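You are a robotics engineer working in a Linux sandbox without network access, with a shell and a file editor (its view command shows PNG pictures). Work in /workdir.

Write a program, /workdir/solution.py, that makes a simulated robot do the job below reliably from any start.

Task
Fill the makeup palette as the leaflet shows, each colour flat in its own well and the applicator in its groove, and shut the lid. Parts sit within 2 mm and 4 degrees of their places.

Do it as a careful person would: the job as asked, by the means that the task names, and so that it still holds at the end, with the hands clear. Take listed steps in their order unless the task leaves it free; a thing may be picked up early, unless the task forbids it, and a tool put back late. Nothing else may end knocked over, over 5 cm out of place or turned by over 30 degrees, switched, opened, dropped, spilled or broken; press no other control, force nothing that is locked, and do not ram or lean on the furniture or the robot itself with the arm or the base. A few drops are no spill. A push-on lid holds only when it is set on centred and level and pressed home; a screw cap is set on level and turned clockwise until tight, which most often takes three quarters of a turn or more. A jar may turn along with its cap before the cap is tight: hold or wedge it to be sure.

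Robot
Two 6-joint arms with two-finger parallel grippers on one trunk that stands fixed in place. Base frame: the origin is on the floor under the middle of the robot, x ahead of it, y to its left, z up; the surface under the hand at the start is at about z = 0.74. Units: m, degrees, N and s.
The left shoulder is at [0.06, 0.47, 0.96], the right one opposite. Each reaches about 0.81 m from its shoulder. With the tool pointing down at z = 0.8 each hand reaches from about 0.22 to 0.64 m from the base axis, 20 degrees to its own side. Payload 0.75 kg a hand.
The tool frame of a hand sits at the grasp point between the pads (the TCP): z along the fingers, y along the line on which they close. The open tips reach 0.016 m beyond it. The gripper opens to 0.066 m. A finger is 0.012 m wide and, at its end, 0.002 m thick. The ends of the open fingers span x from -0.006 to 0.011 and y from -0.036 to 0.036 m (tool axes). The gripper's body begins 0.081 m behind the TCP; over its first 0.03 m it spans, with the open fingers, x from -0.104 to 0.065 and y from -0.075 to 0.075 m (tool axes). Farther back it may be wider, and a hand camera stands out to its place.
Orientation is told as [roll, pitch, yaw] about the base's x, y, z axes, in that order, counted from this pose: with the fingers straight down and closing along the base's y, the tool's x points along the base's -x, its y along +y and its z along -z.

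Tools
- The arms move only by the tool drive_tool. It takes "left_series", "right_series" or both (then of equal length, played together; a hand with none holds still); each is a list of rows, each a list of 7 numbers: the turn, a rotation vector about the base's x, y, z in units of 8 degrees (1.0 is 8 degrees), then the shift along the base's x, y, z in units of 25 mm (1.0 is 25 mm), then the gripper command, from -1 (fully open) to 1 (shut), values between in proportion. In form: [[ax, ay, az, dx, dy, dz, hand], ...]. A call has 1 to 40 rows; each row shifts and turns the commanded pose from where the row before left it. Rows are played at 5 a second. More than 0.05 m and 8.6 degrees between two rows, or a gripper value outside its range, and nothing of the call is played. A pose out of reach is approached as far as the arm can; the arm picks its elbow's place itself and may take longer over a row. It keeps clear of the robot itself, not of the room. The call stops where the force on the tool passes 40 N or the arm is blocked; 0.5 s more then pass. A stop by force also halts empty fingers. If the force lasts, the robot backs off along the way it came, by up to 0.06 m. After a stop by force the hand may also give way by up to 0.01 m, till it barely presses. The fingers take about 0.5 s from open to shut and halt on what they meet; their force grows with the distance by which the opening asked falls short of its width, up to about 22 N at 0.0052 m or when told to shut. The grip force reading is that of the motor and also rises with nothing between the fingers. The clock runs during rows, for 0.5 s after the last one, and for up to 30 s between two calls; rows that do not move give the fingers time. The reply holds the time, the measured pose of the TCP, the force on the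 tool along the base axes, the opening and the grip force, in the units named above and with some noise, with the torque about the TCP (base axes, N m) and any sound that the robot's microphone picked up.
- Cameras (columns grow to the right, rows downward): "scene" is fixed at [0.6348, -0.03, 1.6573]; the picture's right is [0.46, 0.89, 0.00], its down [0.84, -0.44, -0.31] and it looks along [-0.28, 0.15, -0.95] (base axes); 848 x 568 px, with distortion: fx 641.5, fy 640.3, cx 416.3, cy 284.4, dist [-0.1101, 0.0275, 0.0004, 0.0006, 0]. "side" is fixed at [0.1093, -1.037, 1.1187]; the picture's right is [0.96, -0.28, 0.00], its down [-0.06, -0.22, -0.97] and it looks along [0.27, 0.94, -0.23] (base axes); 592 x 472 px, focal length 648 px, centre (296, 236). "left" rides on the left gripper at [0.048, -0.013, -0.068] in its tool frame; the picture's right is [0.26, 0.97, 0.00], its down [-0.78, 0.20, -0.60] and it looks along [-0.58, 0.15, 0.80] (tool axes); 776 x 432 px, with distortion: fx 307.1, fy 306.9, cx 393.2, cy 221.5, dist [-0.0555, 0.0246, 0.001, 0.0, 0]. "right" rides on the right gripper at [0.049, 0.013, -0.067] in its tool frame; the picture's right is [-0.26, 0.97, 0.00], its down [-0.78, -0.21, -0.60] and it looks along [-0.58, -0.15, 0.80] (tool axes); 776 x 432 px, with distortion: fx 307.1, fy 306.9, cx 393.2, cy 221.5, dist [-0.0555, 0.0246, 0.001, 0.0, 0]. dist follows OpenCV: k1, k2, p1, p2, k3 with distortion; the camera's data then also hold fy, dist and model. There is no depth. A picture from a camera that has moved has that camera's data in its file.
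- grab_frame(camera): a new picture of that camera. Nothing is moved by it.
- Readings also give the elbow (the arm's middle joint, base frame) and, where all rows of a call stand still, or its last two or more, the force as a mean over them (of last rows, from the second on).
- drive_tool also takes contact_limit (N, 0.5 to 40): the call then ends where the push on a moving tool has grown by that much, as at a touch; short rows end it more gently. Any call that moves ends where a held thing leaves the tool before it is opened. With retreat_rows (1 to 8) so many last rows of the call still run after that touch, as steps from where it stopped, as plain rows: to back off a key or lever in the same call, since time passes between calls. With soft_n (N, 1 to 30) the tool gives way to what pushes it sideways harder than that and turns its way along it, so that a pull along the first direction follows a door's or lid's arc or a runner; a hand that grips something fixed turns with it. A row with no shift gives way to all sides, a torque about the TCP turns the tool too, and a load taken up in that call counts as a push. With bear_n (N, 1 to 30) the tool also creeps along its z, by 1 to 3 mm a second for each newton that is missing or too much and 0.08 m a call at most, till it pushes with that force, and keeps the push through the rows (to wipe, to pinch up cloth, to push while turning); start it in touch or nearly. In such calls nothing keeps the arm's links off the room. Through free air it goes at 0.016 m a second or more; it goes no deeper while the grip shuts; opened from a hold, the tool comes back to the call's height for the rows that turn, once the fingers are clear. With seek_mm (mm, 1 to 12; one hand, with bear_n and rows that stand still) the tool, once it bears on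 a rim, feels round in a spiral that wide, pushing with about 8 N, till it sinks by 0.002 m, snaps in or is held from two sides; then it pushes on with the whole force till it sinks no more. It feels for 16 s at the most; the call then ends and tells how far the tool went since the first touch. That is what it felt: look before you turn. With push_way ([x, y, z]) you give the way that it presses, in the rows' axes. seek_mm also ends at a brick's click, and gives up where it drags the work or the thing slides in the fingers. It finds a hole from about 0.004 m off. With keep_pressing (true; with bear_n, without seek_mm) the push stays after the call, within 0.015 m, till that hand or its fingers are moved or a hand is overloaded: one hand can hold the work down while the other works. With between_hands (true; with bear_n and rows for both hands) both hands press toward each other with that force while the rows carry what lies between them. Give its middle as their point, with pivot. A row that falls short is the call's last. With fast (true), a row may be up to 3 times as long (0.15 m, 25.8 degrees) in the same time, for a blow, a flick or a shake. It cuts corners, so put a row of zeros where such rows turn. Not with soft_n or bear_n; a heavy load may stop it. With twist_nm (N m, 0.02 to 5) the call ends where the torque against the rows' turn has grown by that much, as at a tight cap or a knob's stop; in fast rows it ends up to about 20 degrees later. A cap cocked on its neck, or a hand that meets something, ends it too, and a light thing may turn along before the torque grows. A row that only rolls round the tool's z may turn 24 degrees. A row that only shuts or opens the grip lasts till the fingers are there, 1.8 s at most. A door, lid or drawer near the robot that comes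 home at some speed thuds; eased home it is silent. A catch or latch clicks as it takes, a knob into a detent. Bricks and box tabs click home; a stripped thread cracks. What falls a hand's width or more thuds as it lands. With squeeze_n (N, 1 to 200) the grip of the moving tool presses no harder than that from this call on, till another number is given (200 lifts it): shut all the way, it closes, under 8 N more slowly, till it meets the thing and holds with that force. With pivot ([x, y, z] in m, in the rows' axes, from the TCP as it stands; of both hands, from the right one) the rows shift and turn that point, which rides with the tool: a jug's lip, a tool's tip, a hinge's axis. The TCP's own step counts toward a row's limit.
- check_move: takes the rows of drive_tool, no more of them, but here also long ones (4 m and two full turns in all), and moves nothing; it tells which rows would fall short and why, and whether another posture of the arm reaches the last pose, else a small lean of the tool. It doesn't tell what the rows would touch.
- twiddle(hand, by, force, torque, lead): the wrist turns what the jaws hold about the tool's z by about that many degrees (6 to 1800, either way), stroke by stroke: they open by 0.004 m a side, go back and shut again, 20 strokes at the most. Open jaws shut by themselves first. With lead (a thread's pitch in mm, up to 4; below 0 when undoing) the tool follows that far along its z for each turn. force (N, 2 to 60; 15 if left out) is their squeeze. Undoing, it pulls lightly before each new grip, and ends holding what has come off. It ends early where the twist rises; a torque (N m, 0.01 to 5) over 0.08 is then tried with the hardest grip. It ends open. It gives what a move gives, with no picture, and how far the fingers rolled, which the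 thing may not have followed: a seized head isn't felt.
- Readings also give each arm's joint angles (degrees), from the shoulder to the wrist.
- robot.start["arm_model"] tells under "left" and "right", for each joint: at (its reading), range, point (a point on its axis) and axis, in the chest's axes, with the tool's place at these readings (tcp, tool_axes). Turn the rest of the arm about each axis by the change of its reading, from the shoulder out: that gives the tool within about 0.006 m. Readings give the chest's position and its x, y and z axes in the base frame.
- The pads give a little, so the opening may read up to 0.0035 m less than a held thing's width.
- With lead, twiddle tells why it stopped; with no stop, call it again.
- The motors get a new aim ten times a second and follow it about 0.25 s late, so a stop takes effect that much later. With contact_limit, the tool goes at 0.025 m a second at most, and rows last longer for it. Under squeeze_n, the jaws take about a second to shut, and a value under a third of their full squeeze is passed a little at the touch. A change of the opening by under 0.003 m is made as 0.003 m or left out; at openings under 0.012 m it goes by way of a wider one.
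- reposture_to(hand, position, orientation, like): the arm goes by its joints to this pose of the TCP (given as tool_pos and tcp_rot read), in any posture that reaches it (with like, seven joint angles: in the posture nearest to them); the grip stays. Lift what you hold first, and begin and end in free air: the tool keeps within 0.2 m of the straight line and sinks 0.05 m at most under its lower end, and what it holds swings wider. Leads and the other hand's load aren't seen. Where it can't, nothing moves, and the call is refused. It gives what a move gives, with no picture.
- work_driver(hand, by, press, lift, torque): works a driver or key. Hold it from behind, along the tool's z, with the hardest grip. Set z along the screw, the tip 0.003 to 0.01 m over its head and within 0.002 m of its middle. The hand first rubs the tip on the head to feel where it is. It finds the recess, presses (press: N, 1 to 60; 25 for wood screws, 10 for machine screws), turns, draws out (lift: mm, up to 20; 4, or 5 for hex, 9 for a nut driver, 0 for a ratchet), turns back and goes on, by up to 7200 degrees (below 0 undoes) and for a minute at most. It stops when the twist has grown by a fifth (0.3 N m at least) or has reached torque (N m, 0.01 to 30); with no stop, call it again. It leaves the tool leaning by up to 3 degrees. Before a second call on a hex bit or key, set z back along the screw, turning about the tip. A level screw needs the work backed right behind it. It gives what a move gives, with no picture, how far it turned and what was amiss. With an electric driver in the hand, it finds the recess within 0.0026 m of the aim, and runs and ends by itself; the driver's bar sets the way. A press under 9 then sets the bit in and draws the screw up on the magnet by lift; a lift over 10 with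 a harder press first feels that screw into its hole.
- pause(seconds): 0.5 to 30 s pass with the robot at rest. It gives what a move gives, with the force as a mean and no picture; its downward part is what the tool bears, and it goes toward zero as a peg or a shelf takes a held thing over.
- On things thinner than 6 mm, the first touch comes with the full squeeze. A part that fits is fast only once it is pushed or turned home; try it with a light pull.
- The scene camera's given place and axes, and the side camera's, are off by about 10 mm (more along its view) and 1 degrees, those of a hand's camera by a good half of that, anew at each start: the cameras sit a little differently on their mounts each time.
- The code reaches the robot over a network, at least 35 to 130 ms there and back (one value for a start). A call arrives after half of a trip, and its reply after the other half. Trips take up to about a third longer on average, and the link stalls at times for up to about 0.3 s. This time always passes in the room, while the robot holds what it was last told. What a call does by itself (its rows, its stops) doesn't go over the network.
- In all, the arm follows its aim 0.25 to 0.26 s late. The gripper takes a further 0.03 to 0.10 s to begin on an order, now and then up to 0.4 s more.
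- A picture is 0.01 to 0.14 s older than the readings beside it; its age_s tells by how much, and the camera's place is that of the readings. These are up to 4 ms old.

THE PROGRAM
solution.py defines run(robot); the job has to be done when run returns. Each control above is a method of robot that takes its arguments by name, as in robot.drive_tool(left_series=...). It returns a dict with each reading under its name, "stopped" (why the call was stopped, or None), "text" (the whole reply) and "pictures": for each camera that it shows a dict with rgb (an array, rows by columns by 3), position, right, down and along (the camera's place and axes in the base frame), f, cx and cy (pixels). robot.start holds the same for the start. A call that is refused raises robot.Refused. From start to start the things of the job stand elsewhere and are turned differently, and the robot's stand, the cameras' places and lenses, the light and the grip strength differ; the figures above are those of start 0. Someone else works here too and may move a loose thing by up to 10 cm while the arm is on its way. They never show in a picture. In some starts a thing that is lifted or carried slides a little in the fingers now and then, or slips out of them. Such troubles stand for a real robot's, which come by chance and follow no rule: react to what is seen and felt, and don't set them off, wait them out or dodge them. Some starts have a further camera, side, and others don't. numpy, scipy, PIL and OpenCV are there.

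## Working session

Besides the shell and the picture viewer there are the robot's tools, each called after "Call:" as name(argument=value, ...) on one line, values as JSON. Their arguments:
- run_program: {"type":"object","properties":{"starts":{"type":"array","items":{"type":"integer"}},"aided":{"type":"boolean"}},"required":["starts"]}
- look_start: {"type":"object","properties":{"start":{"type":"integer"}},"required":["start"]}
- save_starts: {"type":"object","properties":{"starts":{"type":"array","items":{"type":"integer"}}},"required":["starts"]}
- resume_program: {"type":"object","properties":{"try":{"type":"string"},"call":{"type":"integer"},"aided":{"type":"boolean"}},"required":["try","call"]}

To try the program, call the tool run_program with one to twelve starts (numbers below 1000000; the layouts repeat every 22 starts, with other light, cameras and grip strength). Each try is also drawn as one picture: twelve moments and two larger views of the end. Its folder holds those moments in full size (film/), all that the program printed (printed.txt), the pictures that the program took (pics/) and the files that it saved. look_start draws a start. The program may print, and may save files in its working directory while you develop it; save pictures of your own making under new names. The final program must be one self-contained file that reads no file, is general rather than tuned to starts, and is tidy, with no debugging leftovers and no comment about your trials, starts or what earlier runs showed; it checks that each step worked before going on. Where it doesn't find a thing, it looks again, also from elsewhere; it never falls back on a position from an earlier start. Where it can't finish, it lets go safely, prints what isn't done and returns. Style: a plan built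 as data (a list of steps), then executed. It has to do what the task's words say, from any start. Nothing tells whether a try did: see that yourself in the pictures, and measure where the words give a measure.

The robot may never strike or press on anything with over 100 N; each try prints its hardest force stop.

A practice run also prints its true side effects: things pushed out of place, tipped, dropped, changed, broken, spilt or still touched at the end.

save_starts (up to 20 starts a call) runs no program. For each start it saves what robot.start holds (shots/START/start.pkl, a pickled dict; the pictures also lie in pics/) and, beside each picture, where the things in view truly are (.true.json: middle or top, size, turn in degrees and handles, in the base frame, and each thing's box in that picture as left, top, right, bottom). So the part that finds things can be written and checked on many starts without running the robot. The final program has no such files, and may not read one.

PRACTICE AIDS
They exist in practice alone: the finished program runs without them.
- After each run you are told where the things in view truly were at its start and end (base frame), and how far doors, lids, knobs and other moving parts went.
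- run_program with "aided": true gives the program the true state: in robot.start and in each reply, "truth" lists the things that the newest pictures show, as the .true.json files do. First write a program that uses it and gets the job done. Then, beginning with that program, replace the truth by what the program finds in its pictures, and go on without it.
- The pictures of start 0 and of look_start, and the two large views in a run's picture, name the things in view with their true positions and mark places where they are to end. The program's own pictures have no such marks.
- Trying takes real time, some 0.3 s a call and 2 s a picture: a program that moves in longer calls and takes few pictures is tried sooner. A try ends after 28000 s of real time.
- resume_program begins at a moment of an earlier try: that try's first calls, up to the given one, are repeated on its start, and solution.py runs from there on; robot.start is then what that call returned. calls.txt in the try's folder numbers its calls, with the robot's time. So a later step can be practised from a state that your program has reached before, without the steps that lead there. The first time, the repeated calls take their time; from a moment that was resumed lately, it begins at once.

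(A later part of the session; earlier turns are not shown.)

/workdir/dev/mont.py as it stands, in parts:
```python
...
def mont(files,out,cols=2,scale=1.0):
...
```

```bash
cd /workdir; cat src/c_vision.py
```

```text
# ---------------------------------------------------------------- pictures

Edges = namedtuple("Edges", "points tangents colours")    # the colour rises toward the left of the tangent
Fit = namedtuple("Fit", "pose support count information")

DARKER, BLUER = -unit(np.ones(3)), unit(np.array([0.1, -0.3, 0.95]))


def edges(points, tangents, colour):
    return Edges(points, np.broadcast_to(tangents, points.shape), np.broadcast_to(colour, points.shape))


def joined(pieces):
    return Edges(*map(np.vstack, zip(*pieces)))


def sample(image, pixels):
    flat = pixels.reshape(-1, pixels.shape[-2], 2).astype(np.float32)
    pieces = [cv2.remap(image, flat[i:i + 30000], None, cv2.INTER_LINEAR) for i in range(0, len(flat), 30000)]
    return np.concatenate(pieces).reshape(pixels.shape[:-1] + image.shape[2:])


def tint(rgb):
    """Brightness, redness and blueness on a log scale."""
    logs = np.log(np.maximum(rgb, 0) + 8)
    return np.stack([logs.mean(-1), logs[..., 0] - logs[..., 1], logs[..., 2] - logs[..., 1]], -1)


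def stated_pose(picture):
    u, _, v = np.linalg.svd(np.array([picture["right"], picture["down"], picture["along"]], float).T)
    return pose(1000 * np.asarray(picture["position"]), u @ v)


class View:
    """A picture with its camera's pose and a mask of the pixels that nothing known hides."""

    def __init__(self, picture, camera_pose, gain=np.ones(3)):
        self.pose, self.gain = camera_pose, gain
        self.rgb = cv2.GaussianBlur(np.asarray(picture["rgb"], np.float32), (0, 0), 0.7) * np.float32(gain)
        self.focal = np.array([picture["f"], picture.get("fy", picture["f"])], float)
        self.centre = np.array([picture["cx"], picture["cy"]], float)
        self.distortion = np.array(picture.get("dist", np.zeros(5)), float)
        self.free = np.pad(np.ones(np.subtract(self.rgb.shape[:2], 6), np.float32), 3)

    def project(self, frame, points):
        seen = carry(inv(self.pose) @ frame, points)
        x, y = np.moveaxis(seen[..., :2] / np.maximum(seen[..., 2:], 1), -1, 0)
        k1, k2, p1, p2, k3 = self.distortion
        r = np.minimum(x * x + y * y, 2.5)
        scale = 1 + r * (k1 + r * (k2 + r * k3))
        shear = np.where(r < 2.5, 2 * (p1 * y + p2 * x), 0)
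        return np.stack([x * (scale + shear) + p2 * r, y * (scale + shear) + p1 * r], -1) * self.focal + self.centre

    def eye(self, frame):
        return carry(inv(frame), self.pose[:3, 3])

    def hiding(self, frame, hulls, margin=4):
        """The same view with the outlines of these convex bodies masked."""
        view = copy.copy(self)
        view.free = self.free.copy()
        for hull in hulls:
            corners = cv2.convexHull(np.clip(self.project(frame, hull), -9000, 9000).round().astype(np.int32))
            cv2.fillConvexPoly(view.free, corners, 0)
            cv2.polylines(view.free, [corners], True, 0, 2 * margin)
        return view

    def colour_at(self, frame, points):
        pixels = self.project(frame, points)[None]
        shown = sample(self.free, pixels)[0] > 0.99
        return np.median(sample(self.rgb, pixels)[0][shown], 0) if shown.sum() >= 4 else None

    def from_above(self, centre, half, cell):
        """The picture laid onto the level plane through centre: colours, mask and each cell's place."""
        steps = np.arange(-half, half + cell / 2, cell)
        places = (grid(steps, steps, [0]) + centre).reshape(len(steps), len(steps), 3)
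        pixels = self.project(np.eye(4), places)
        return sample(self.rgb, pixels), sample(self.free, pixels), places

    def across(self, frame, model):
        """Where the edges fall in the picture, and their normals there."""
        pixels = self.project(frame, model.points)
        along = unit(self.project(frame, model.points + 0.1 * model.tangents) - pixels)
        return pixels, np.c_[along[:, 1], -along[:, 0]]

    def find_edges(self, frame, model, reach):
        """Looks across each edge for its step of colour: pixels, normals, strengths, and which are in sight."""
        pixels, normals = self.across(frame, model)
        offsets = np.arange(-reach - 1, reach + 1.1, 0.5)
        lines = pixels[:, None] + offsets[:, None] * normals[:, None]
        colours, free = sample(self.rgb, lines), sample(self.free, lines)
        levels = (colours * model.colours[:, None]).sum(2)
        steps = (levels[:, 2:] - levels[:, :-2]) / (norm(colours, axis=2).max(1)[:, None] + 20)
        steps, offsets = steps * (free[:, 1:-1] > 0.99), offsets[1:-1]
        is_peak = steps[:, 1:-1] >= np.maximum(steps[:, :-2], steps[:, 2:])
        best = (is_peak * (steps * np.exp(-0.5 * (offsets / reach) ** 2))[:, 1:-1]).argmax(1) + 1
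        before, peak, after = (steps[np.arange(len(best)), best + i] for i in (-1, 0, 1))
        in_sight = free[:, abs(np.arange(free.shape[1]) - free.shape[1] // 2) <= 4].min(1) > 0.99
        clear = in_sight & (peak >= np.maximum(before, after)) & (peak > 0.012)
        offset = offsets[best] + clear * 0.25 * (after - before) / np.maximum(2 * peak - before - after, 1e-9)
        return pixels + offset[:, None] * normals, normals, clear * np.clip(peak / 0.04, 0, 1), in_sight


def fit_edges(views, start, spread, reaches=(6, 3, 3), pivot=(0, 0, 0), tolerance=1.2):
    """Moves a frame, by about spread at most, till its edges match the pictures.

    views maps each View to a function that gives the edges to be seen from an eye point."""
    step, stiffness = np.zeros(6), np.diag(1 / np.square(spread))
    for reach in reaches:
        frame = start @ nudge(step, pivot)
        models = [model(view.eye(frame)) for view, model in views.items()]
        found = [view.find_edges(frame, seen, reach) for view, seen in zip(views, models)]
        hits, normals, strength, in_sight = map(np.concatenate, zip(*found))

        def misses(trial):
            moved = start @ nudge(trial, pivot)
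            pixels = np.vstack([view.project(moved, seen.points) for view, seen in zip(views, models)])
            return np.where(in_sight, ((pixels - hits) * normals).sum(1), 0)

        slopes = jacobian(misses, step)
        for _ in range(5):
            miss = misses(step)
            weighted = slopes.T * (2 * strength / (1 + (5 * miss / reach) ** 2))
            step = step - np.linalg.solve(weighted @ slopes + stiffness, weighted @ miss + stiffness @ step)
    matched = (strength > 0) & (abs(misses(step)) < tolerance)
    return Fit(start @ nudge(step, pivot), matched.sum() / max(in_sight.sum(), 1), int(matched.sum()), weighted @ slopes)


def likely_poses(view, frames, model, shifts, blur, count):
    """Tries every frame at every shift and returns the few, well apart, at which the edges agree best."""
    logs = cv2.GaussianBlur(np.log(view.rgb + 10), (0, 0), blur)
    slopes = [cv2.Sobel(logs, -1, *axis) * view.free[..., None] * (blur / 8) for axis in ((1, 0), (0, 1))]
    scores = []
    for frame in frames:
        seen = model(view.eye(frame))
        seen = Edges(*(field[::1 + len(field) // 200] for field in seen))
        normals, pixels = view.across(frame, seen)[1], view.project(frame, seen.points + shifts[:, None])
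        rise = sum((sample(slope, pixels) * seen.colours).sum(2) * normals[:, i] for i, slope in enumerate(slopes))
        scores.append(np.tanh(rise / 0.08).sum(1))
    scores, chosen = np.array(scores), []
    for _ in range(count):
        i, j = np.unravel_index(scores.argmax(), scores.shape)
        chosen.append(frames[i] @ pose(shifts[j]))
        alike = [abs(wrap(yaw_of(frame) - yaw_of(frames[i]))) < 10 for frame in frames]
        scores[np.ix_(alike, norm(shifts - shifts[j], axis=1) < 7)] = -np.inf
    return chosen


# ---------------------------------------------------------------- what the fingers, parts and palette look like

def finger_edges(width, _eye):
    """The outline of both fingertips as the hand's camera sees it, in the tool frame."""
    lines = [((13.6, 12.8, -10.5), (8.3, 1.7, 15.5), 12), ((9.1, 0, 15.5), (-1.5, 0, 15.5), 8),
             ((-1.5, 0, 15.5), (-14.3, 3.45, -20.5), 16)]
    pieces = []
    for side in (1, -1):
        for start, end, count in lines:
            points = np.linspace(start, end, count + 4)[2:-2] + (0, width / 2, 0)
            pieces.append(edges(points * (1, side, 1), unit(np.subtract(end, start)) * (side, 1, side), DARKER))
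    return joined(pieces)


def finger_hulls(width):
    blade = [(9.1, 0, 15.5), (8.3, 2, 15.5), (-1.5, 0, 15.5), (-1.5, 2, 15.5),
             (21, 5, -40), (20, 25.5, -40), (-21, 5.3, -40), (-21, 25.5, -40)]
    knuckle = [rot_y(angle)[:, 0] * 24.5 + (-2, y, -46) for angle in range(0, 360, 20) for y in (8, 33)]
    plate = grid((-10, 10), (8, 38), (-50, -75))
    return [(np.array(hull) + (0, width / 2, 0)) * (1, side, 1) for hull in (blade, knuckle, plate) for side in (1, -1)]


def left_of(normals):
    return np.cross(UP, normals)


def part_edges(part, eye):
    if part.half == STICK:
        return applicator_edges(eye)
    level = part.colour.mean()
    points, normals = part.outline(-RIM_WIDTH if level < 250 else -0.2, 2.0)    # white merges with the bright rim
    return edges(points, left_of(normals), unit(part.colour - level + 0.05 * (level - 150)))


def silhouette(middle, half, radius, eye, count):
    """Points and tangents round a box with rounded edges as it is seen from eye."""
    toward = unit(eye - middle)
    aside = unit(np.cross(toward, (1, 0, 0)))
    angles = np.radians(np.arange(7.5, 375, 15))[:, None]
    normals = np.cos(angles) * aside + np.sin(angles) * np.cross(toward, aside)
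    corners = middle + np.sign(normals) * np.subtract(half, radius) + radius * normals
    way = np.r_[0, np.cumsum(norm(np.diff(corners, axis=0), axis=1))]
    marks = np.linspace(0, way[-1], count, endpoint=False)
    points, ahead = (np.stack([np.interp(marks + on, way, axis) for axis in corners.T], 1) for on in (0, 0.05))
    return points, unit(ahead - points)


def applicator_edges(eye):
    """The outline of the black handle and the two white tips, without their joints and their shaded undersides."""
    pieces = []
    for middle, half, radius, colour in ((0, 34, 1.5, DARKER), (-42, 8, 3.2, -DARKER), (42, 8, 3.2, -DARKER)):
        points, tangents = silhouette((middle, 0, -4), (half, 4, 4), radius, eye, 30)
        lit = np.cross(tangents, unit(eye - points))[:, 2] > -0.3
        used = lit & (abs(abs(points[:, 0]) - 34) > 3)
        pieces.append(edges(points[used], tangents[used], colour))
    return joined(pieces)


def palette_edges(parts, eye):
    """The palette's rim, its empty wells and the parts that lie in the others."""
    points, normals = outline(PALETTE_HALF, spacing=4, corner=8)
    plain = (normals[:, 1] < 0.5) | (abs(abs(points[:, 0]) - HINGE_X) > 16)
    pieces = [edges(points[plain], left_of(normals[plain]), BLUER)]
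    for part in parts:
        if part.seated is not None:
            seen = part_edges(part, carry(inv(part.seated), eye))
            pieces.append(edges(carry(part.seated, seen.points), seen.tangents @ part.seated[:3, :3].T, seen.colours))
            continue
        points, normals = part.outline(WELL_PLAY)
        points = carry(part.well, points)
        facing = (unit(points - eye) * normals).sum(1)
        wall, brim = facing > 0.15, facing < -0.3       # the far side shows its wall, the near side its brim
        points = points - np.outer(wall, (0, 0, 0.8)) + 0.55 * brim[:, None] * normals
        pieces.append(edges(points[wall | brim], left_of(normals[wall | brim]), DARKER))
    return joined(pieces)


# ---------------------------------------------------------------- finding things

def colour_distance(rgb, colour):
    wanted = tint(colour)
    slack = 0.09 + 0.2 * norm(wanted[..., 1:], axis=-1, keepdims=True)
    return norm((tint(rgb) - wanted) / np.where([True, False, False], 0.4, slack), axis=-1)


def peaks(scores, places, count, apart):
    """The indices of the highest scores, of which no two lie closer than apart."""
    scores, chosen = scores.copy(), []
    for _ in range(count):
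        index = np.unravel_index(scores.argmax(), scores.shape)
        chosen.append((index, scores[index]))
        scores[..., norm(places - places[index[-2:]], axis=2) < apart] = -np.inf
    return chosen


def part_guesses(view, part, centre, radius, count=3, cell=1.5):
    """Level poses within radius of centre at which a patch has the part's colour and shape."""
    rgb, free, places = view.from_above(centre, radius + part.half[0] + 6, cell)
    ground = np.float32(cv2.medianBlur(np.uint8(np.clip(rgb, 0, 255)), 37))
    stands_out = np.clip(colour_distance(rgb, ground) / 0.6 - 0.3, 0, 1) * free

    def likeness(colour):
        return np.float32(np.exp(-0.25 * colour_distance(rgb, colour) ** 2) * stands_out)

    def patch(yaw, half, at=0.0):
        steps = cell * np.arange(-(part.half[0] + 6) // cell, (part.half[0] + 6) // cell + 1.5)
        x, y, _ = abs(grid(steps, steps, [0]) @ rot_z(yaw) - (at, 0, 0)).T
        beyond = np.hypot(x, y) - half[0] if half == ROUND else np.maximum(x - half[0], y - half[1])
        inside, around = beyond < -1, (beyond > 1) & (beyond < 5)
        return np.float32(inside / inside.sum() - around / around.sum()).reshape(len(steps), -1)

    body = likeness(part.colour)
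    yaws = {ROUND: [0], OBLONG: range(0, 180, 10), STICK: range(0, 180, 4)}[part.half]
    if part.half == STICK:
        tips = likeness(np.array([225.0, 222, 215]))
        scores = [np.minimum(*(cv2.filter2D(tips, -1, patch(yaw, (7.5, 4), end)) for end in (-42.5, 42.5)))
                  + cv2.filter2D(body, -1, patch(yaw, (35, 4))) for yaw in yaws]
    else:
        scores = [cv2.filter2D(body, -1, patch(yaw, part.half)) for yaw in yaws]
    scores = np.where(norm(places - centre, axis=2) <= radius, np.array(scores), 0)
    return [pose(places[index[1:]], rot_z(yaws[index[0]]))
            for index, score in peaks(scores, places, count, 12) if score > 0.12]


def has_colour(view, part, frame):
    """Whether the face at this pose is more like the part than like any other of its shape."""
    seen = view.colour_at(frame, grid(*(np.linspace(-0.6 * half, 0.6 * half, 7) for half in part.half), [0]))
    if seen is None:
        return False
    rivals = [colour_distance(seen, np.array(colour, float)) for _, half, _, colour in LEAFLET if half == part.half]
    return colour_distance(seen, part.colour) <= min(min(rivals) + 1e-6, 3.5)


def part_finds(view, part, centre, radius):
    """The poses within radius of centre at which the view shows the part, the likeliest first."""
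    close, views = norm(view.pose[:3, 3] - centre) < 400, {view: partial(part_edges, part)}
    for guess in part_guesses(view, part, centre, radius):
        if close:
            flat, leaning = (fit_edges(views, guess, (15, 15, 12, lean, lean, 8), (10, 6, 3, 3)) for lean in (0.3, 10))
            fit = leaning if flat.support < 0.8 and leaning.support > flat.support + 0.12 else flat
        else:
            fit = fit_edges(views, guess, (5, 5, 0.1, 0.1, 0.1, 8), (3, 2))
        if shows(view, part, fit):
            yield fit.pose


def shows(view, part, fit):
    whole = len(part_edges(part, view.eye(fit.pose)).points)
    return fit.support > 0.6 and fit.count > 0.4 * whole and has_colour(view, part, fit.pose)


def palette_guesses(view, parts, centre, radius):
    """Poses of the palette, turned any way, on the most rose-coloured areas within radius of centre."""
    rgb, free, places = view.from_above(centre, radius, 4.0)
    _, red, blue = np.moveaxis(tint(rgb), -1, 0)
    usable = (free > 0.99) & (rgb.max(2) > 0.6 * np.median(rgb.max(2)[free > 0.99]))
    rose = np.float32(np.clip(red + blue - np.median((red + blue)[usable]), 0, 0.12) * usable)
    shifts = grid(np.arange(-24, 25, 4), np.arange(-24, 25, 4), [0])
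    cell = norm(view.pose[:3, 3] - centre) / view.focal[0]
    for index, _ in peaks(cv2.GaussianBlur(rose, (0, 0), 11), places, 3, 90):
        frames = [pose(places[index], rot_z(yaw)) for yaw in range(0, 360, 5)]
        yield likely_poses(view, frames, partial(palette_edges, parts), shifts, 2.2 / cell, 4)


class Table:
    """The table from above: how far each place is from the nearest board or edge, and where the leaflet stands."""

    CELL, HALF = 4.0, 400.0

    def __init__(self, view, palette, last_row):
        self.last_row = last_row        # the leaflet stands behind the last row of parts
        rgb, free, places = view.from_above(np.array([*WORK_MIDDLE, TABLE]), self.HALF, self.CELL)
        bright, red, blue = np.moveaxis(tint(cv2.GaussianBlur(rgb, (0, 0), 0.7)), -1, 0)
        shown, behind = free > 0.99, places[..., 0] > last_row + 35
        yellow = red - blue > np.percentile((red - blue)[shown & behind], 85) - 0.23
        lit = np.median(bright[shown & yellow & ~behind])
        own = off_palette(palette, places) < 14
        bare = own | shown & (yellow & (bright > lit - 0.9) | ~behind & (bright > lit + 0.1))
        self.gaps = self.CELL * cv2.distanceTransform(cv2.medianBlur(np.uint8(bare), 3), cv2.DIST_L2, 5)
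        paper = np.uint8(shown & behind & ~yellow & ~own)
        for operation, size in ((cv2.MORPH_OPEN, 3), (cv2.MORPH_CLOSE, 9), (cv2.MORPH_OPEN, 15)):
            paper = cv2.morphologyEx(paper, operation, np.ones((size, size)))
        foot = np.where(paper, places[..., 0], 2000).min(0)
        self.marks, self.foot = places[0, :, 1], cv2.erode(foot[None], np.ones((1, 13)))[0]

    def gap(self, points):
        cells = (np.asarray(points)[:, :2] - WORK_MIDDLE + self.HALF) / self.CELL
        return sample(self.gaps, cells[None, :, ::-1]).min()

    def before_leaflet(self, points):
        """How far the points are in front of the leaflet, which leans back."""
        return (np.interp(points[:, 1], self.marks, self.foot) + 0.3 * (points[:, 2] - TABLE) - points[:, 0]).min()
```

```bash
cd /workdir; cat dev/w4.py dev/hook.py dev/lib.py dev/replay.py dev/ov.py dev/tr.py dev/w3.py
```

```text
exec(open('/workdir/dev/x1.py').read().split("if __name__")[0])
_route=Room.route
def route(self,arm,goal,load):
    try: return _route(self,arm,goal,load)
    except Mishap:
        print('  FAIL',arm.name,arm.joints,arm.joints_for(goal),self.gaps(arm.tool),self.gaps(goal))
        if os.environ.get('V'):
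            for q in arm.line(arm.tool,goal): print('     ',q,self.gaps(arm.tool_at(q)))
        raise
Room.route=route
class Ideal(Arm):
    def follow(s,path): s.q=np.array(path[-1]); s.n=len(path); s.top=max(carry(s.tool_at(q),TIP)[2] for q in path)
    joints=property(lambda s:s.q)
for s in map(int,sys.argv[1:]) if sys.argv[1:] else range(22):
    arms,parts,W,view,found,tr=setup(s); job=Job(arms[0].robot); t0=time.time()
    for a in job.arms: q=a.joints; a.__class__=Ideal; a.q=q
    for p,q in zip(job.parts,parts): p.pose=q.pose
    job.park(*job.arms); job.sight.palette=W; job.sight.palette_is_sure=True
    job.table=Table(view,W,np.median([p.pose[0,3] for p in parts if p.pose is not None])+55)
    job.table.gaps[:int((np.min([p.pose[0,3] for p in parts if p.pose is not None])-45-70)/4)]=np.clip(4*(np.arange(201)[:int((np.min([p.pose[0,3] for p in parts if p.pose is not None])-45-70)/4)]-45),0,50)[:,None]
    job.survey=lambda:job.park(*job.arms); job.park(*job.arms); out=[]
    VERBOSE=0
    for a in job.arms[::-1]:
        for off,t in (((-50,-60*a.side,110),26),((-30,-70*a.side,50),12),((-30,-20*a.side,40),38)):
            job.hover_over_palette([a],off,t); d=carry(a.tool,TIP)-W[:3,3]; out.append('%d,%d'%tuple(d[:2]))
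    out.append('|')
    if not job.all_in_reach(W):
        try:
            g=job.better_place(); b=job.best_pinch(g); out.append(f'SHIFT {step_of(inv(W)@g)} {b[0]:.1f} {b[1]} {b[3].arm.name} {b[3][1:]}'); job.sight.palette=W=g
        except Mishap as e: out.append(str(e))
    for p in job.parts:
        if p.pose is None: continue
        try:
          for k in range(3):
            g=job.next_grasp(p); a=g.take.arm
            job.travel(a,hand_pose(g.take,p.pose[:3,3]+30*UP)); a.q=a.joints_for(hand_pose(g.take,p.pose[:3,3]-3.5*UP))
            job.load=Load(p,g.take,inv(a.tool)@p.pose,p.pose); a.rise_to(TRAVEL_LEVEL)
            job.travel(a,job.poised(g.give,g.target,27)); job.load=None
            if off_palette(W,g.target[:3,3])<0: out.append('%s%d'%(a.name[0],a.top-TRAVEL_LEVEL)); break
            out.append('(%s%d %d,%d)'%(a.name[0],a.top-TRAVEL_LEVEL,*g.target[:2,3])); p.pose=g.target
        except Mishap as e: out.append(p.name+':'+str(e)); job.load=None
        p.pose=None; p.seated=p.seat
    job.park(*job.arms)
    try:
        st,al=job.best_hook(); a=st.arm; job.travel(a,hand_pose(st,behind_lid(W,st,al,55))); out.append(f'HOOK {a.name} {st[1:]} {al} n={hand_pose(st,UP)[:3,2]@lid_frame(W,113)[:3,2]:.2f}')
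        a.q=a.joints_for(hand_pose(st,on_lid(W,44,al))); job.park(a)
    except Mishap as e: out.append('HOOK '+str(e))
    print(s,*out,round(time.time()-t0))


import pickle as _pickle, time as _time, traceback as _tb
_LOG=[]
def dbg(*a,level=1):
    if a[0]=='truth':
        p=a[1]; n=p.name if p.half==STICK else p.name+(' eyeshadow pan' if p.half==ROUND else ' pan'); T=ROBOT.truth
        if n not in T or 'makeup palette' not in T: return
        w=T['makeup palette']; W=pose(np.array(w['centre'][:2]+[.754])*1000,rot_z(w['yaw']))@pose((0,-2,0))
        a=('TRUTH',n,carry(inv(W@p.well),np.array(T[n]['centre'])*1000+[0,0,4]),'tilt',T[n].get('tilt'),'yaw',T[n].get('yaw',0)-w['yaw'],'palette',w['centre'],w['yaw'])
    line=f'[{len(ROBOT.log)-1}] '+' '.join(str(x) for x in a); _LOG.append(('  ' if level>1 else '')+line)
    if level<=1: print(line)
class _Logged:
    def __init__(s,r):
        s._r=r; s.start=r.start; s.Refused=r.Refused; s.log=[('start',{},r.start)]; s.truth={}
        s._note(r.start)
    def _note(s,rep):
        for t in rep.get('truth',[]) or []: s.truth[t['name']]=t
    def __getattr__(s,n):
        f=getattr(s._r,n)
        def g(**k):
            rep=f(**k); s._note(rep)
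            d={a:b for a,b in rep.items() if a!='text' or rep.get('stopped') or 'heard' in b or 'sound' in b or 'short' in b or 'microphone' in b}
            if d.get('pictures'): d['pictures']={c:{a:b for a,b in p.items() if a!='rgb'} for c,p in d['pictures'].items()}
            s.log.append((n,k,d))
            if 'text' in d and n!='grab_frame': dbg('TEXT',[l for l in d['text'].split('\n') if not l.startswith(('left_','right_','chest','time_s','truth'))])
            return rep
        return g
_run=run
def run(robot):
    global ROBOT
    ROBOT=r=_Logged(robot); np.set_printoptions(suppress=True,precision=2,linewidth=200,legacy='1.25')
    try: _run(r)
    except Exception: dbg(_tb.format_exc())
    finally:
        r.log[0]=('start',{},{**robot.start,'pictures':{c:{a:b for a,b in p.items() if a!='rgb'} for c,p in robot.start['pictures'].items()}})
        _pickle.dump(r.log,open('log.pkl','wb')); open('debug.txt','w').write('\n'.join(_LOG)); print('calls',len(r.log),'cpu',round(_time.process_time(),1))
import sys,pickle,json,glob,time,os
sys.path.append('/workdir/dev'); from mont import mont
for f in sorted(glob.glob('/workdir/src/*.py')): exec(compile(open(f).read(),f,'exec'))
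np.set_printoptions(suppress=True,precision=2,linewidth=180)
def toolpose(rep,h): return pose(np.array(rep[h+'_tool_pos'])*1000,Rotation.from_euler('xyz',rep[h+'_tcp_rot'],degrees=True).as_matrix()@np.diag([-1.,1,-1]))
def data(starts=(0,12,21)):
    for s in starts:
        L=pickle.load(open(f'/workdir/runs/007_start{s}/log.pkl','rb'))
        for i,e in enumerate(L):
            if e.get('pictures'):
                j=i
                while 'left_tool_pos' not in L[j]: j-=1
                c=list(e['pictures'])[0]
                yield s,i,c,e['tag'],e['pictures'][c],L[j],{t['name']:t for t in e['truth']}
def tname(p): return p.name if p.half==STICK else p.name+(' eyeshadow pan' if p.half==ROUND else ' pan')
def tpose(t):
    if t['name']=='makeup palette': return pose(np.array(t['centre'][:2]+[.754])*1000,rot_z(t['yaw']))@pose((0,-2,0))
    return pose(np.array(t['centre'])*1000+[0,0,4],rot_z(t.get('yaw',0)))
def canvas(v,gamma=1): return (255*np.clip(v.rgb[:,:,::-1]/255,0,1)**gamma*(.6+.4*v.free[...,None])).astype(np.uint8).copy()
def dots(im,uv,c=(0,255,0),r=16):
    for a in uv:
        if abs(a).max()<3000: cv2.circle(im,tuple(np.round(a*16).astype(int)),r,c,-1,cv2.LINE_AA,4)
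def dbg(*a,level=1):
    if level<=VERBOSE: print(*a)
VERBOSE=0
"""replay(run, upto): re-runs a try's own solution.py against its logged replies; returns its globals (JOB) when call `upto` has been answered."""
import pickle,glob,os,re,numpy as np
from PIL import Image
class Stop(BaseException): pass
class Fake:
    class Refused(Exception): pass
    def __init__(s,run,upto):
        s.L=pickle.load(open(run+'/log.pkl','rb')); s.i=0; s.upto=upto; s.run=run
        s.files=[f for f in sorted(glob.glob(run+'/pics/*.png'),key=lambda f:int(os.path.basename(f).split('_')[0])) if not os.path.basename(f).startswith('000_')]
        s.grabs=[i for i,e in enumerate(s.L) if e[0]=='grab_frame']
        s.start=s.L[0][2]
        for c,p in s.start['pictures'].items(): p['rgb']=np.array(Image.open(f'{run}/pics/000_{c}.png').convert('RGB'))
    def picture(s,i):
        p=dict(list(s.L[i][2]['pictures'].values())[0]); p['rgb']=np.array(Image.open(s.files[s.grabs.index(i)]).convert('RGB')); return p
    def __getattr__(s,n):
        def g(**k):
            if s.i>=s.upto or s.i+1>=len(s.L): raise Stop
            s.i+=1; m,_,d=s.L[s.i]; assert m==n,(s.i,m,n)
            d=dict(d); d.setdefault('text','')
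            if n=='grab_frame': d['pictures']={k['camera']:s.picture(s.i)}
            return d
        return g
def replay(run,upto=10**9,verbose=0):
    src=open(run+'/solution.py').read(); src=src[:src.index('import pickle as _pickle')]
    G={'__name__':'sol'}; exec(compile(src,'sol','exec'),G)
    G['dbg']=lambda *a,level=1: print(f'[{R.i}]',*a) if level<=verbose else None
    init=G['Job'].__init__
    def keep(self,r): init(self,r); G['JOB']=self
    G['Job'].__init__=keep
    R=Fake(run,upto); G['R']=R
    try: G['run'](R)
    except Stop: pass
    except Exception as e: print('raised',repr(e))
    return G
"""overlay(run, call): state just before the picture of `call` was used, with the present src for the vision."""
import sys; sys.path.append('/workdir/dev'); from replay import *
import cv2
from lib import *
import lib
def state(run,call):
    G=replay('/workdir/runs/'+run,call-1); R=G['R']; J=G['JOB']; cam=R.L[call][1]['camera']; pic=R.picture(call)
    truth={t['name']:t for t in R.L[call][2].get('truth',[])}
    if cam=='scene': return J,pic,truth
    arm=J.arms[cam=='right']
    return J,Shot(arm,pic,arm.inverse(stated_pose(pic)@inv(arm.stated_mount)),arm.width),truth
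def draw(v,items,z=2,gamma=.8):
    im=cv2.resize(canvas(v,gamma),None,fx=z,fy=z,interpolation=cv2.INTER_CUBIC)
    for frame,model in items:
        m=model(v.eye(frame)); hits,n,st,ins=v.find_edges(frame,m,3); px=v.project(frame,m.points); miss=((px-hits)*n).sum(1)
        for p,s,i,e in zip(px,st,ins,miss):
            if i: cv2.circle(im,tuple(np.round((p*z+(z-1)/2)*16).astype(int)),24,(0,255,0) if s>0 and abs(e)<1.2 else (0,0,255) if s>0 else (255,0,0),-1,cv2.LINE_AA,4)
    return im
import pickle,sys
run,a,b,hand=sys.argv[1],int(sys.argv[2]),int(sys.argv[3]),sys.argv[4]; names=sys.argv[5:]
L=pickle.load(open(f'/workdir/runs/{run}/log.pkl','rb'))
for i in range(a,min(b+1,len(L))):
    n,k,d=L[i]; T=d.get('truth',[])
    out=[[t.get(x) for x in ('centre','yaw','tilt','now') if x in t] for nm in names for t in T if t['name'].startswith(nm)]
    print(i,n[:5],len(k.get(hand+'_series',[])),d.get(hand+'_tool_pos'),d.get(hand+'_tcp_rot'),d.get(hand+'_width'),*out)
exec(open('/workdir/dev/x1.py').read().split("if __name__")[0])
for s in map(int,sys.argv[1:]) if sys.argv[1:] else range(22):
    arms,parts,W,view,found,tr=setup(s)
    room=Room(Table(view,W,np.median([p.pose[0,3] for p in parts if p.pose is not None])+55),W)
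    o=[[],[],[]]
    for p in parts:
        if p.pose is None: continue
        for k,T in enumerate((p.pose,W@p.seat)):
            o[k].append('%3.0f'%min(room.strain(st,T[:3,3]) for st in stances(arms,yaw_of(T)+HEADINGS[p.half])))
        o[2].append('%3.0f'%room.best_grasp(arms,p,p.pose,W@p.seat)[0])
    print('%2d'%s,W[:2,3].round(),'%4d'%yaw_of(W),'|',''.join(o[0]),'|',''.join(o[1]),'|',''.join(o[2]))
```

View /workdir/start0/pics/000_scene.png

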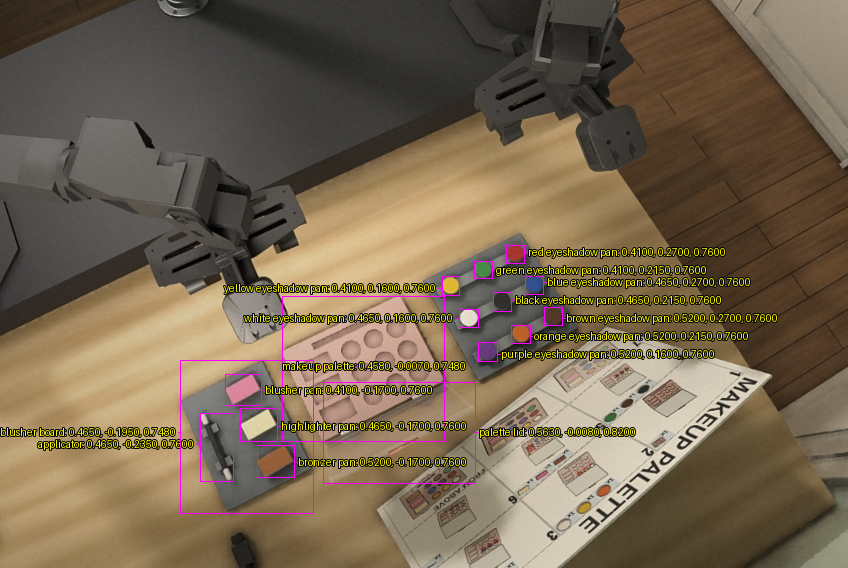

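```bash
cd /workdir; cat dev/x1.py; python3 dev/w3.py 2>&1 | tail -24
```

```text
exec(open('/workdir/dev/lib.py').read())
def setup(s):
    S=pickle.load(open(f'shots/{s}/start.pkl','rb')); tr={}
    for g in glob.glob(f'shots/{s}/pics/*.true.json'): tr.update({t['name']:t for t in json.load(open(g))['things']})
    class Rb:
        start=S
        def grab_frame(camera): return S
    arms=[Arm(Rb,h) for h in ('left','right')]; parts=[Part(*r) for r in LEAFLET]; W=tpose(tr['makeup palette'])
    sight=Sight(Rb,arms,parts); view,found=sight.scene_view(False)
    if found: view.pose=W@inv(sight.palette)@view.pose
    for p in parts:
        if tname(p) in tr: p.pose=tpose(tr[tname(p)])
    return arms,parts,W,view,found,tr
if __name__=='__main__':
  ims=[]
  for s in map(int,sys.argv[1:]):
    arms,parts,W,view,found,tr=setup(s)
    T=Table(view,W,max(p.pose[0,3] for p in parts if p.pose is not None))
    rgb,free,places=view.from_above(np.array([*WORK_MIDDLE,TABLE]),400,4.)
    im=np.clip(rgb[:,:,::-1],0,255).astype(np.uint8).copy(); im[T.gaps==0]=im[T.gaps==0]//2+np.uint8([100,0,0])
    for j,f in enumerate(T.foot):
        if f<1000: im[int((f-WORK_MIDDLE[0]+400)/4),j]=(0,0,255)
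    im=cv2.resize(im[::-1,::-1],None,fx=1.5,fy=1.5,interpolation=cv2.INTER_NEAREST); cv2.putText(im,f'{s} {found}',(5,15),0,.5,(0,255,255)); ims.append(im)
  mont(ims,'tmp/m.png',6)
 0 [456.  -7.]  -91 |   0  0  0  0  0  0  0  0  0  0  0  0  0 |   0  0  0  0  0  0  0  0  0  0  0  0  0 |   1  1  1  0  0  0  0  0  0  1  0  0  1
 1 [510. -95.]  -82 |   0  0  0  0  0  0  0  0  0  0  0  0  0 |   0  0  0  0  0  0  0  0  0  0  0  0  0 |   3  1inf  1  1inf  0  1  3  1  0  0  1
 2 [454.   9.]  -97 |   0  0  0  0  0  0  0  0  0  0  0  0  0 |   0  0  0  0  0  0  0  0  0  0  0  0  0 |   1  1  1  0  0  0  0  0  0  1  0  0  2
 3 [505. -55.]  -95 |   0  0  0  0  0  0  0  0  0  0  0  0  0 |   1  1  0  0  0  0  0  0  0  0  0  0  0 |   2  2inf  1  1  2  0  0  1  1  0  0  2
 4 [ 478. -125.] -171 |   0  0  0  0  0  0  0  0  0  0  0  0  0 |   2  1  0  0  0  0  0  0  0  0  0  0  0 |   3  2  4  1  1  3  1  3  1inf  2  1  2
 5 [485. -51.]  -95 |   0  0  0  0  0  0  0  0  0  0  0  0  0 |   0  1  0  0  0  0  0  0  0  0  0  0  0 |   1  2  4  0  0  1  0  0  1  1  0  1  2
 6 [463. -99.]  -97 |   0  0  0  0  0  0  0  0  0  0  0  0  0 |   0  0  0  0  0  0  0  0  0  0  0  0  0 |   1  1inf  1  1  2  0  0  1  1  0  0  1
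 7 [501. -92.]  -97 |   0  0  0  0  0  0  0  0  0  0  0  0  0 |   1  0  0  0  0  0  0  0  0  0  0  0  0 |   2  1inf  1  2  6  0  1  2  1  0  0  2
 8 [503.  41.]  -97 |   0  0  0  0  0  0  0  0  0  0  0  0  0 |   0  0  0  0  0  0  0  0  0  1  0  0  0 |   1  1  1  0  0  0  0  0  0  2  0  0  4
 9 [490. -46.]  -87 |   0  0  0  0  0  0  0  0  0  0  0  0  0 |   0  1  0  0  0  0  0  0  0  0  0  0  0 |   1  2  4  0  0  1  0  0  1  1  0  0  1
10 [453. -34.]  175 |   0  0  0  0  0  0  0  0  0  0  0  0  0 |   3  1  1  0  0  0  0  0  0  0  0  0  0 |   7  3  1  2  1  0  1  0  0inf  3  3  2
11 [509.  -5.]  -96 |   0  0  0  0  0  0  0  0  0  0  0  0  0 |   0  1  1  0  0  0  0  0  0  0  0  0  0 |   1  2  2  0  0  1  0  0  0  1  0  0  2
12 [461.  33.]  -89 |   0  0  0  0  0  0  0  0  0  0  0  0  0 |   0  0  0  0  0  0  0  0  0  0  0  0  0 |   1  1  1  0  0  0  0  0  0  1  0  0  1
13 [490. -38.]  -96 |   0  0  0  0  0  0  0  0  0  0  0  0  0 |   0  1  0  0  0  0  0  0  0  0  0  0  0 |   1  2  3  0  0  1  0  0  0  1  0  0  2
14 [511.  -9.]  -94 |   0  0  0  0  0  0  0  0  0  0  0  0  0 |   0  1  1  0  0  0  0  0  0  0  0  0  0 |   1  2  3  0  0  1  0  0  0  1  0  0  2
15 [538.   7.]   79 |   0  0  0  0  0  0  0  0  0  0  0  0  0 |   3  3  4  0  0  1  0  0  1inf  1  7inf | infinfinfinfinf 21inf 27  2infinfinfinf
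16 [ 447. -112.]  -93 |   0  0  0  0  0  0  0  0  0  0  0  0  0 |   0  0  0  0  0  0  0  0  0  0  0  0  0 |   1  1inf  1  1  3  0  1  1  1  0  0  0
17 [ 437. -100.] -104 |   0  0  0  0  0  0  0  0  0  0  0  0  0 |   0  0  0  0  0  0  0  0  0  0  0  0  0 |   1  1  5  1  0  2  0  0  1  1  0  1  1
18 [ 444. -162.]  -88 |   0  0  0  0  0  0  0  0  0  0  0  0  0 |   0  0  0  0  0  0  0  0  0  0  0  0  0 |   1  1  4  1  2inf  1  2  1  1  0  0  0
19 [497.  45.]  -85 |   0  0  0  0  0  0  0  0  0  0  0  0  0 |   0  0  0  0  0  0  0  0  0  1  0  0  0 |   1  1  1  0  0  0  0  0  0  2  1  1  5
20 [ 486. -111.]  -91 |   0  0  0  0  0  0  0  0  0  0  0  0  0 |   0  0  0  0  0  0  0  0  0  0  0  0  0 |   2  1inf  1  2inf  0  1  2  1  0  0  1
21 [441. -38.]  -94 |   0  0  0  0  0  0  0  0  0  0  0  0  0 |   0  0  0  0  0  0  0  0  0  0  0  0  0 |   1  1  2  0  0  0  0  0  0  1  0  0  1
```

```bash
cd /workdir; python3 - <<'E'
import cv2,sys
sys.path.append('dev'); from mont import mont
ims=[cv2.resize(cv2.imread(f'shots/{s}/pics/000_scene.png'),None,fx=.75,fy=.75,interpolation=cv2.INTER_AREA) for s in (4,10,15,1)]
mont(ims,'tmp/m.png',2)
E
```

```text
(no output)
```

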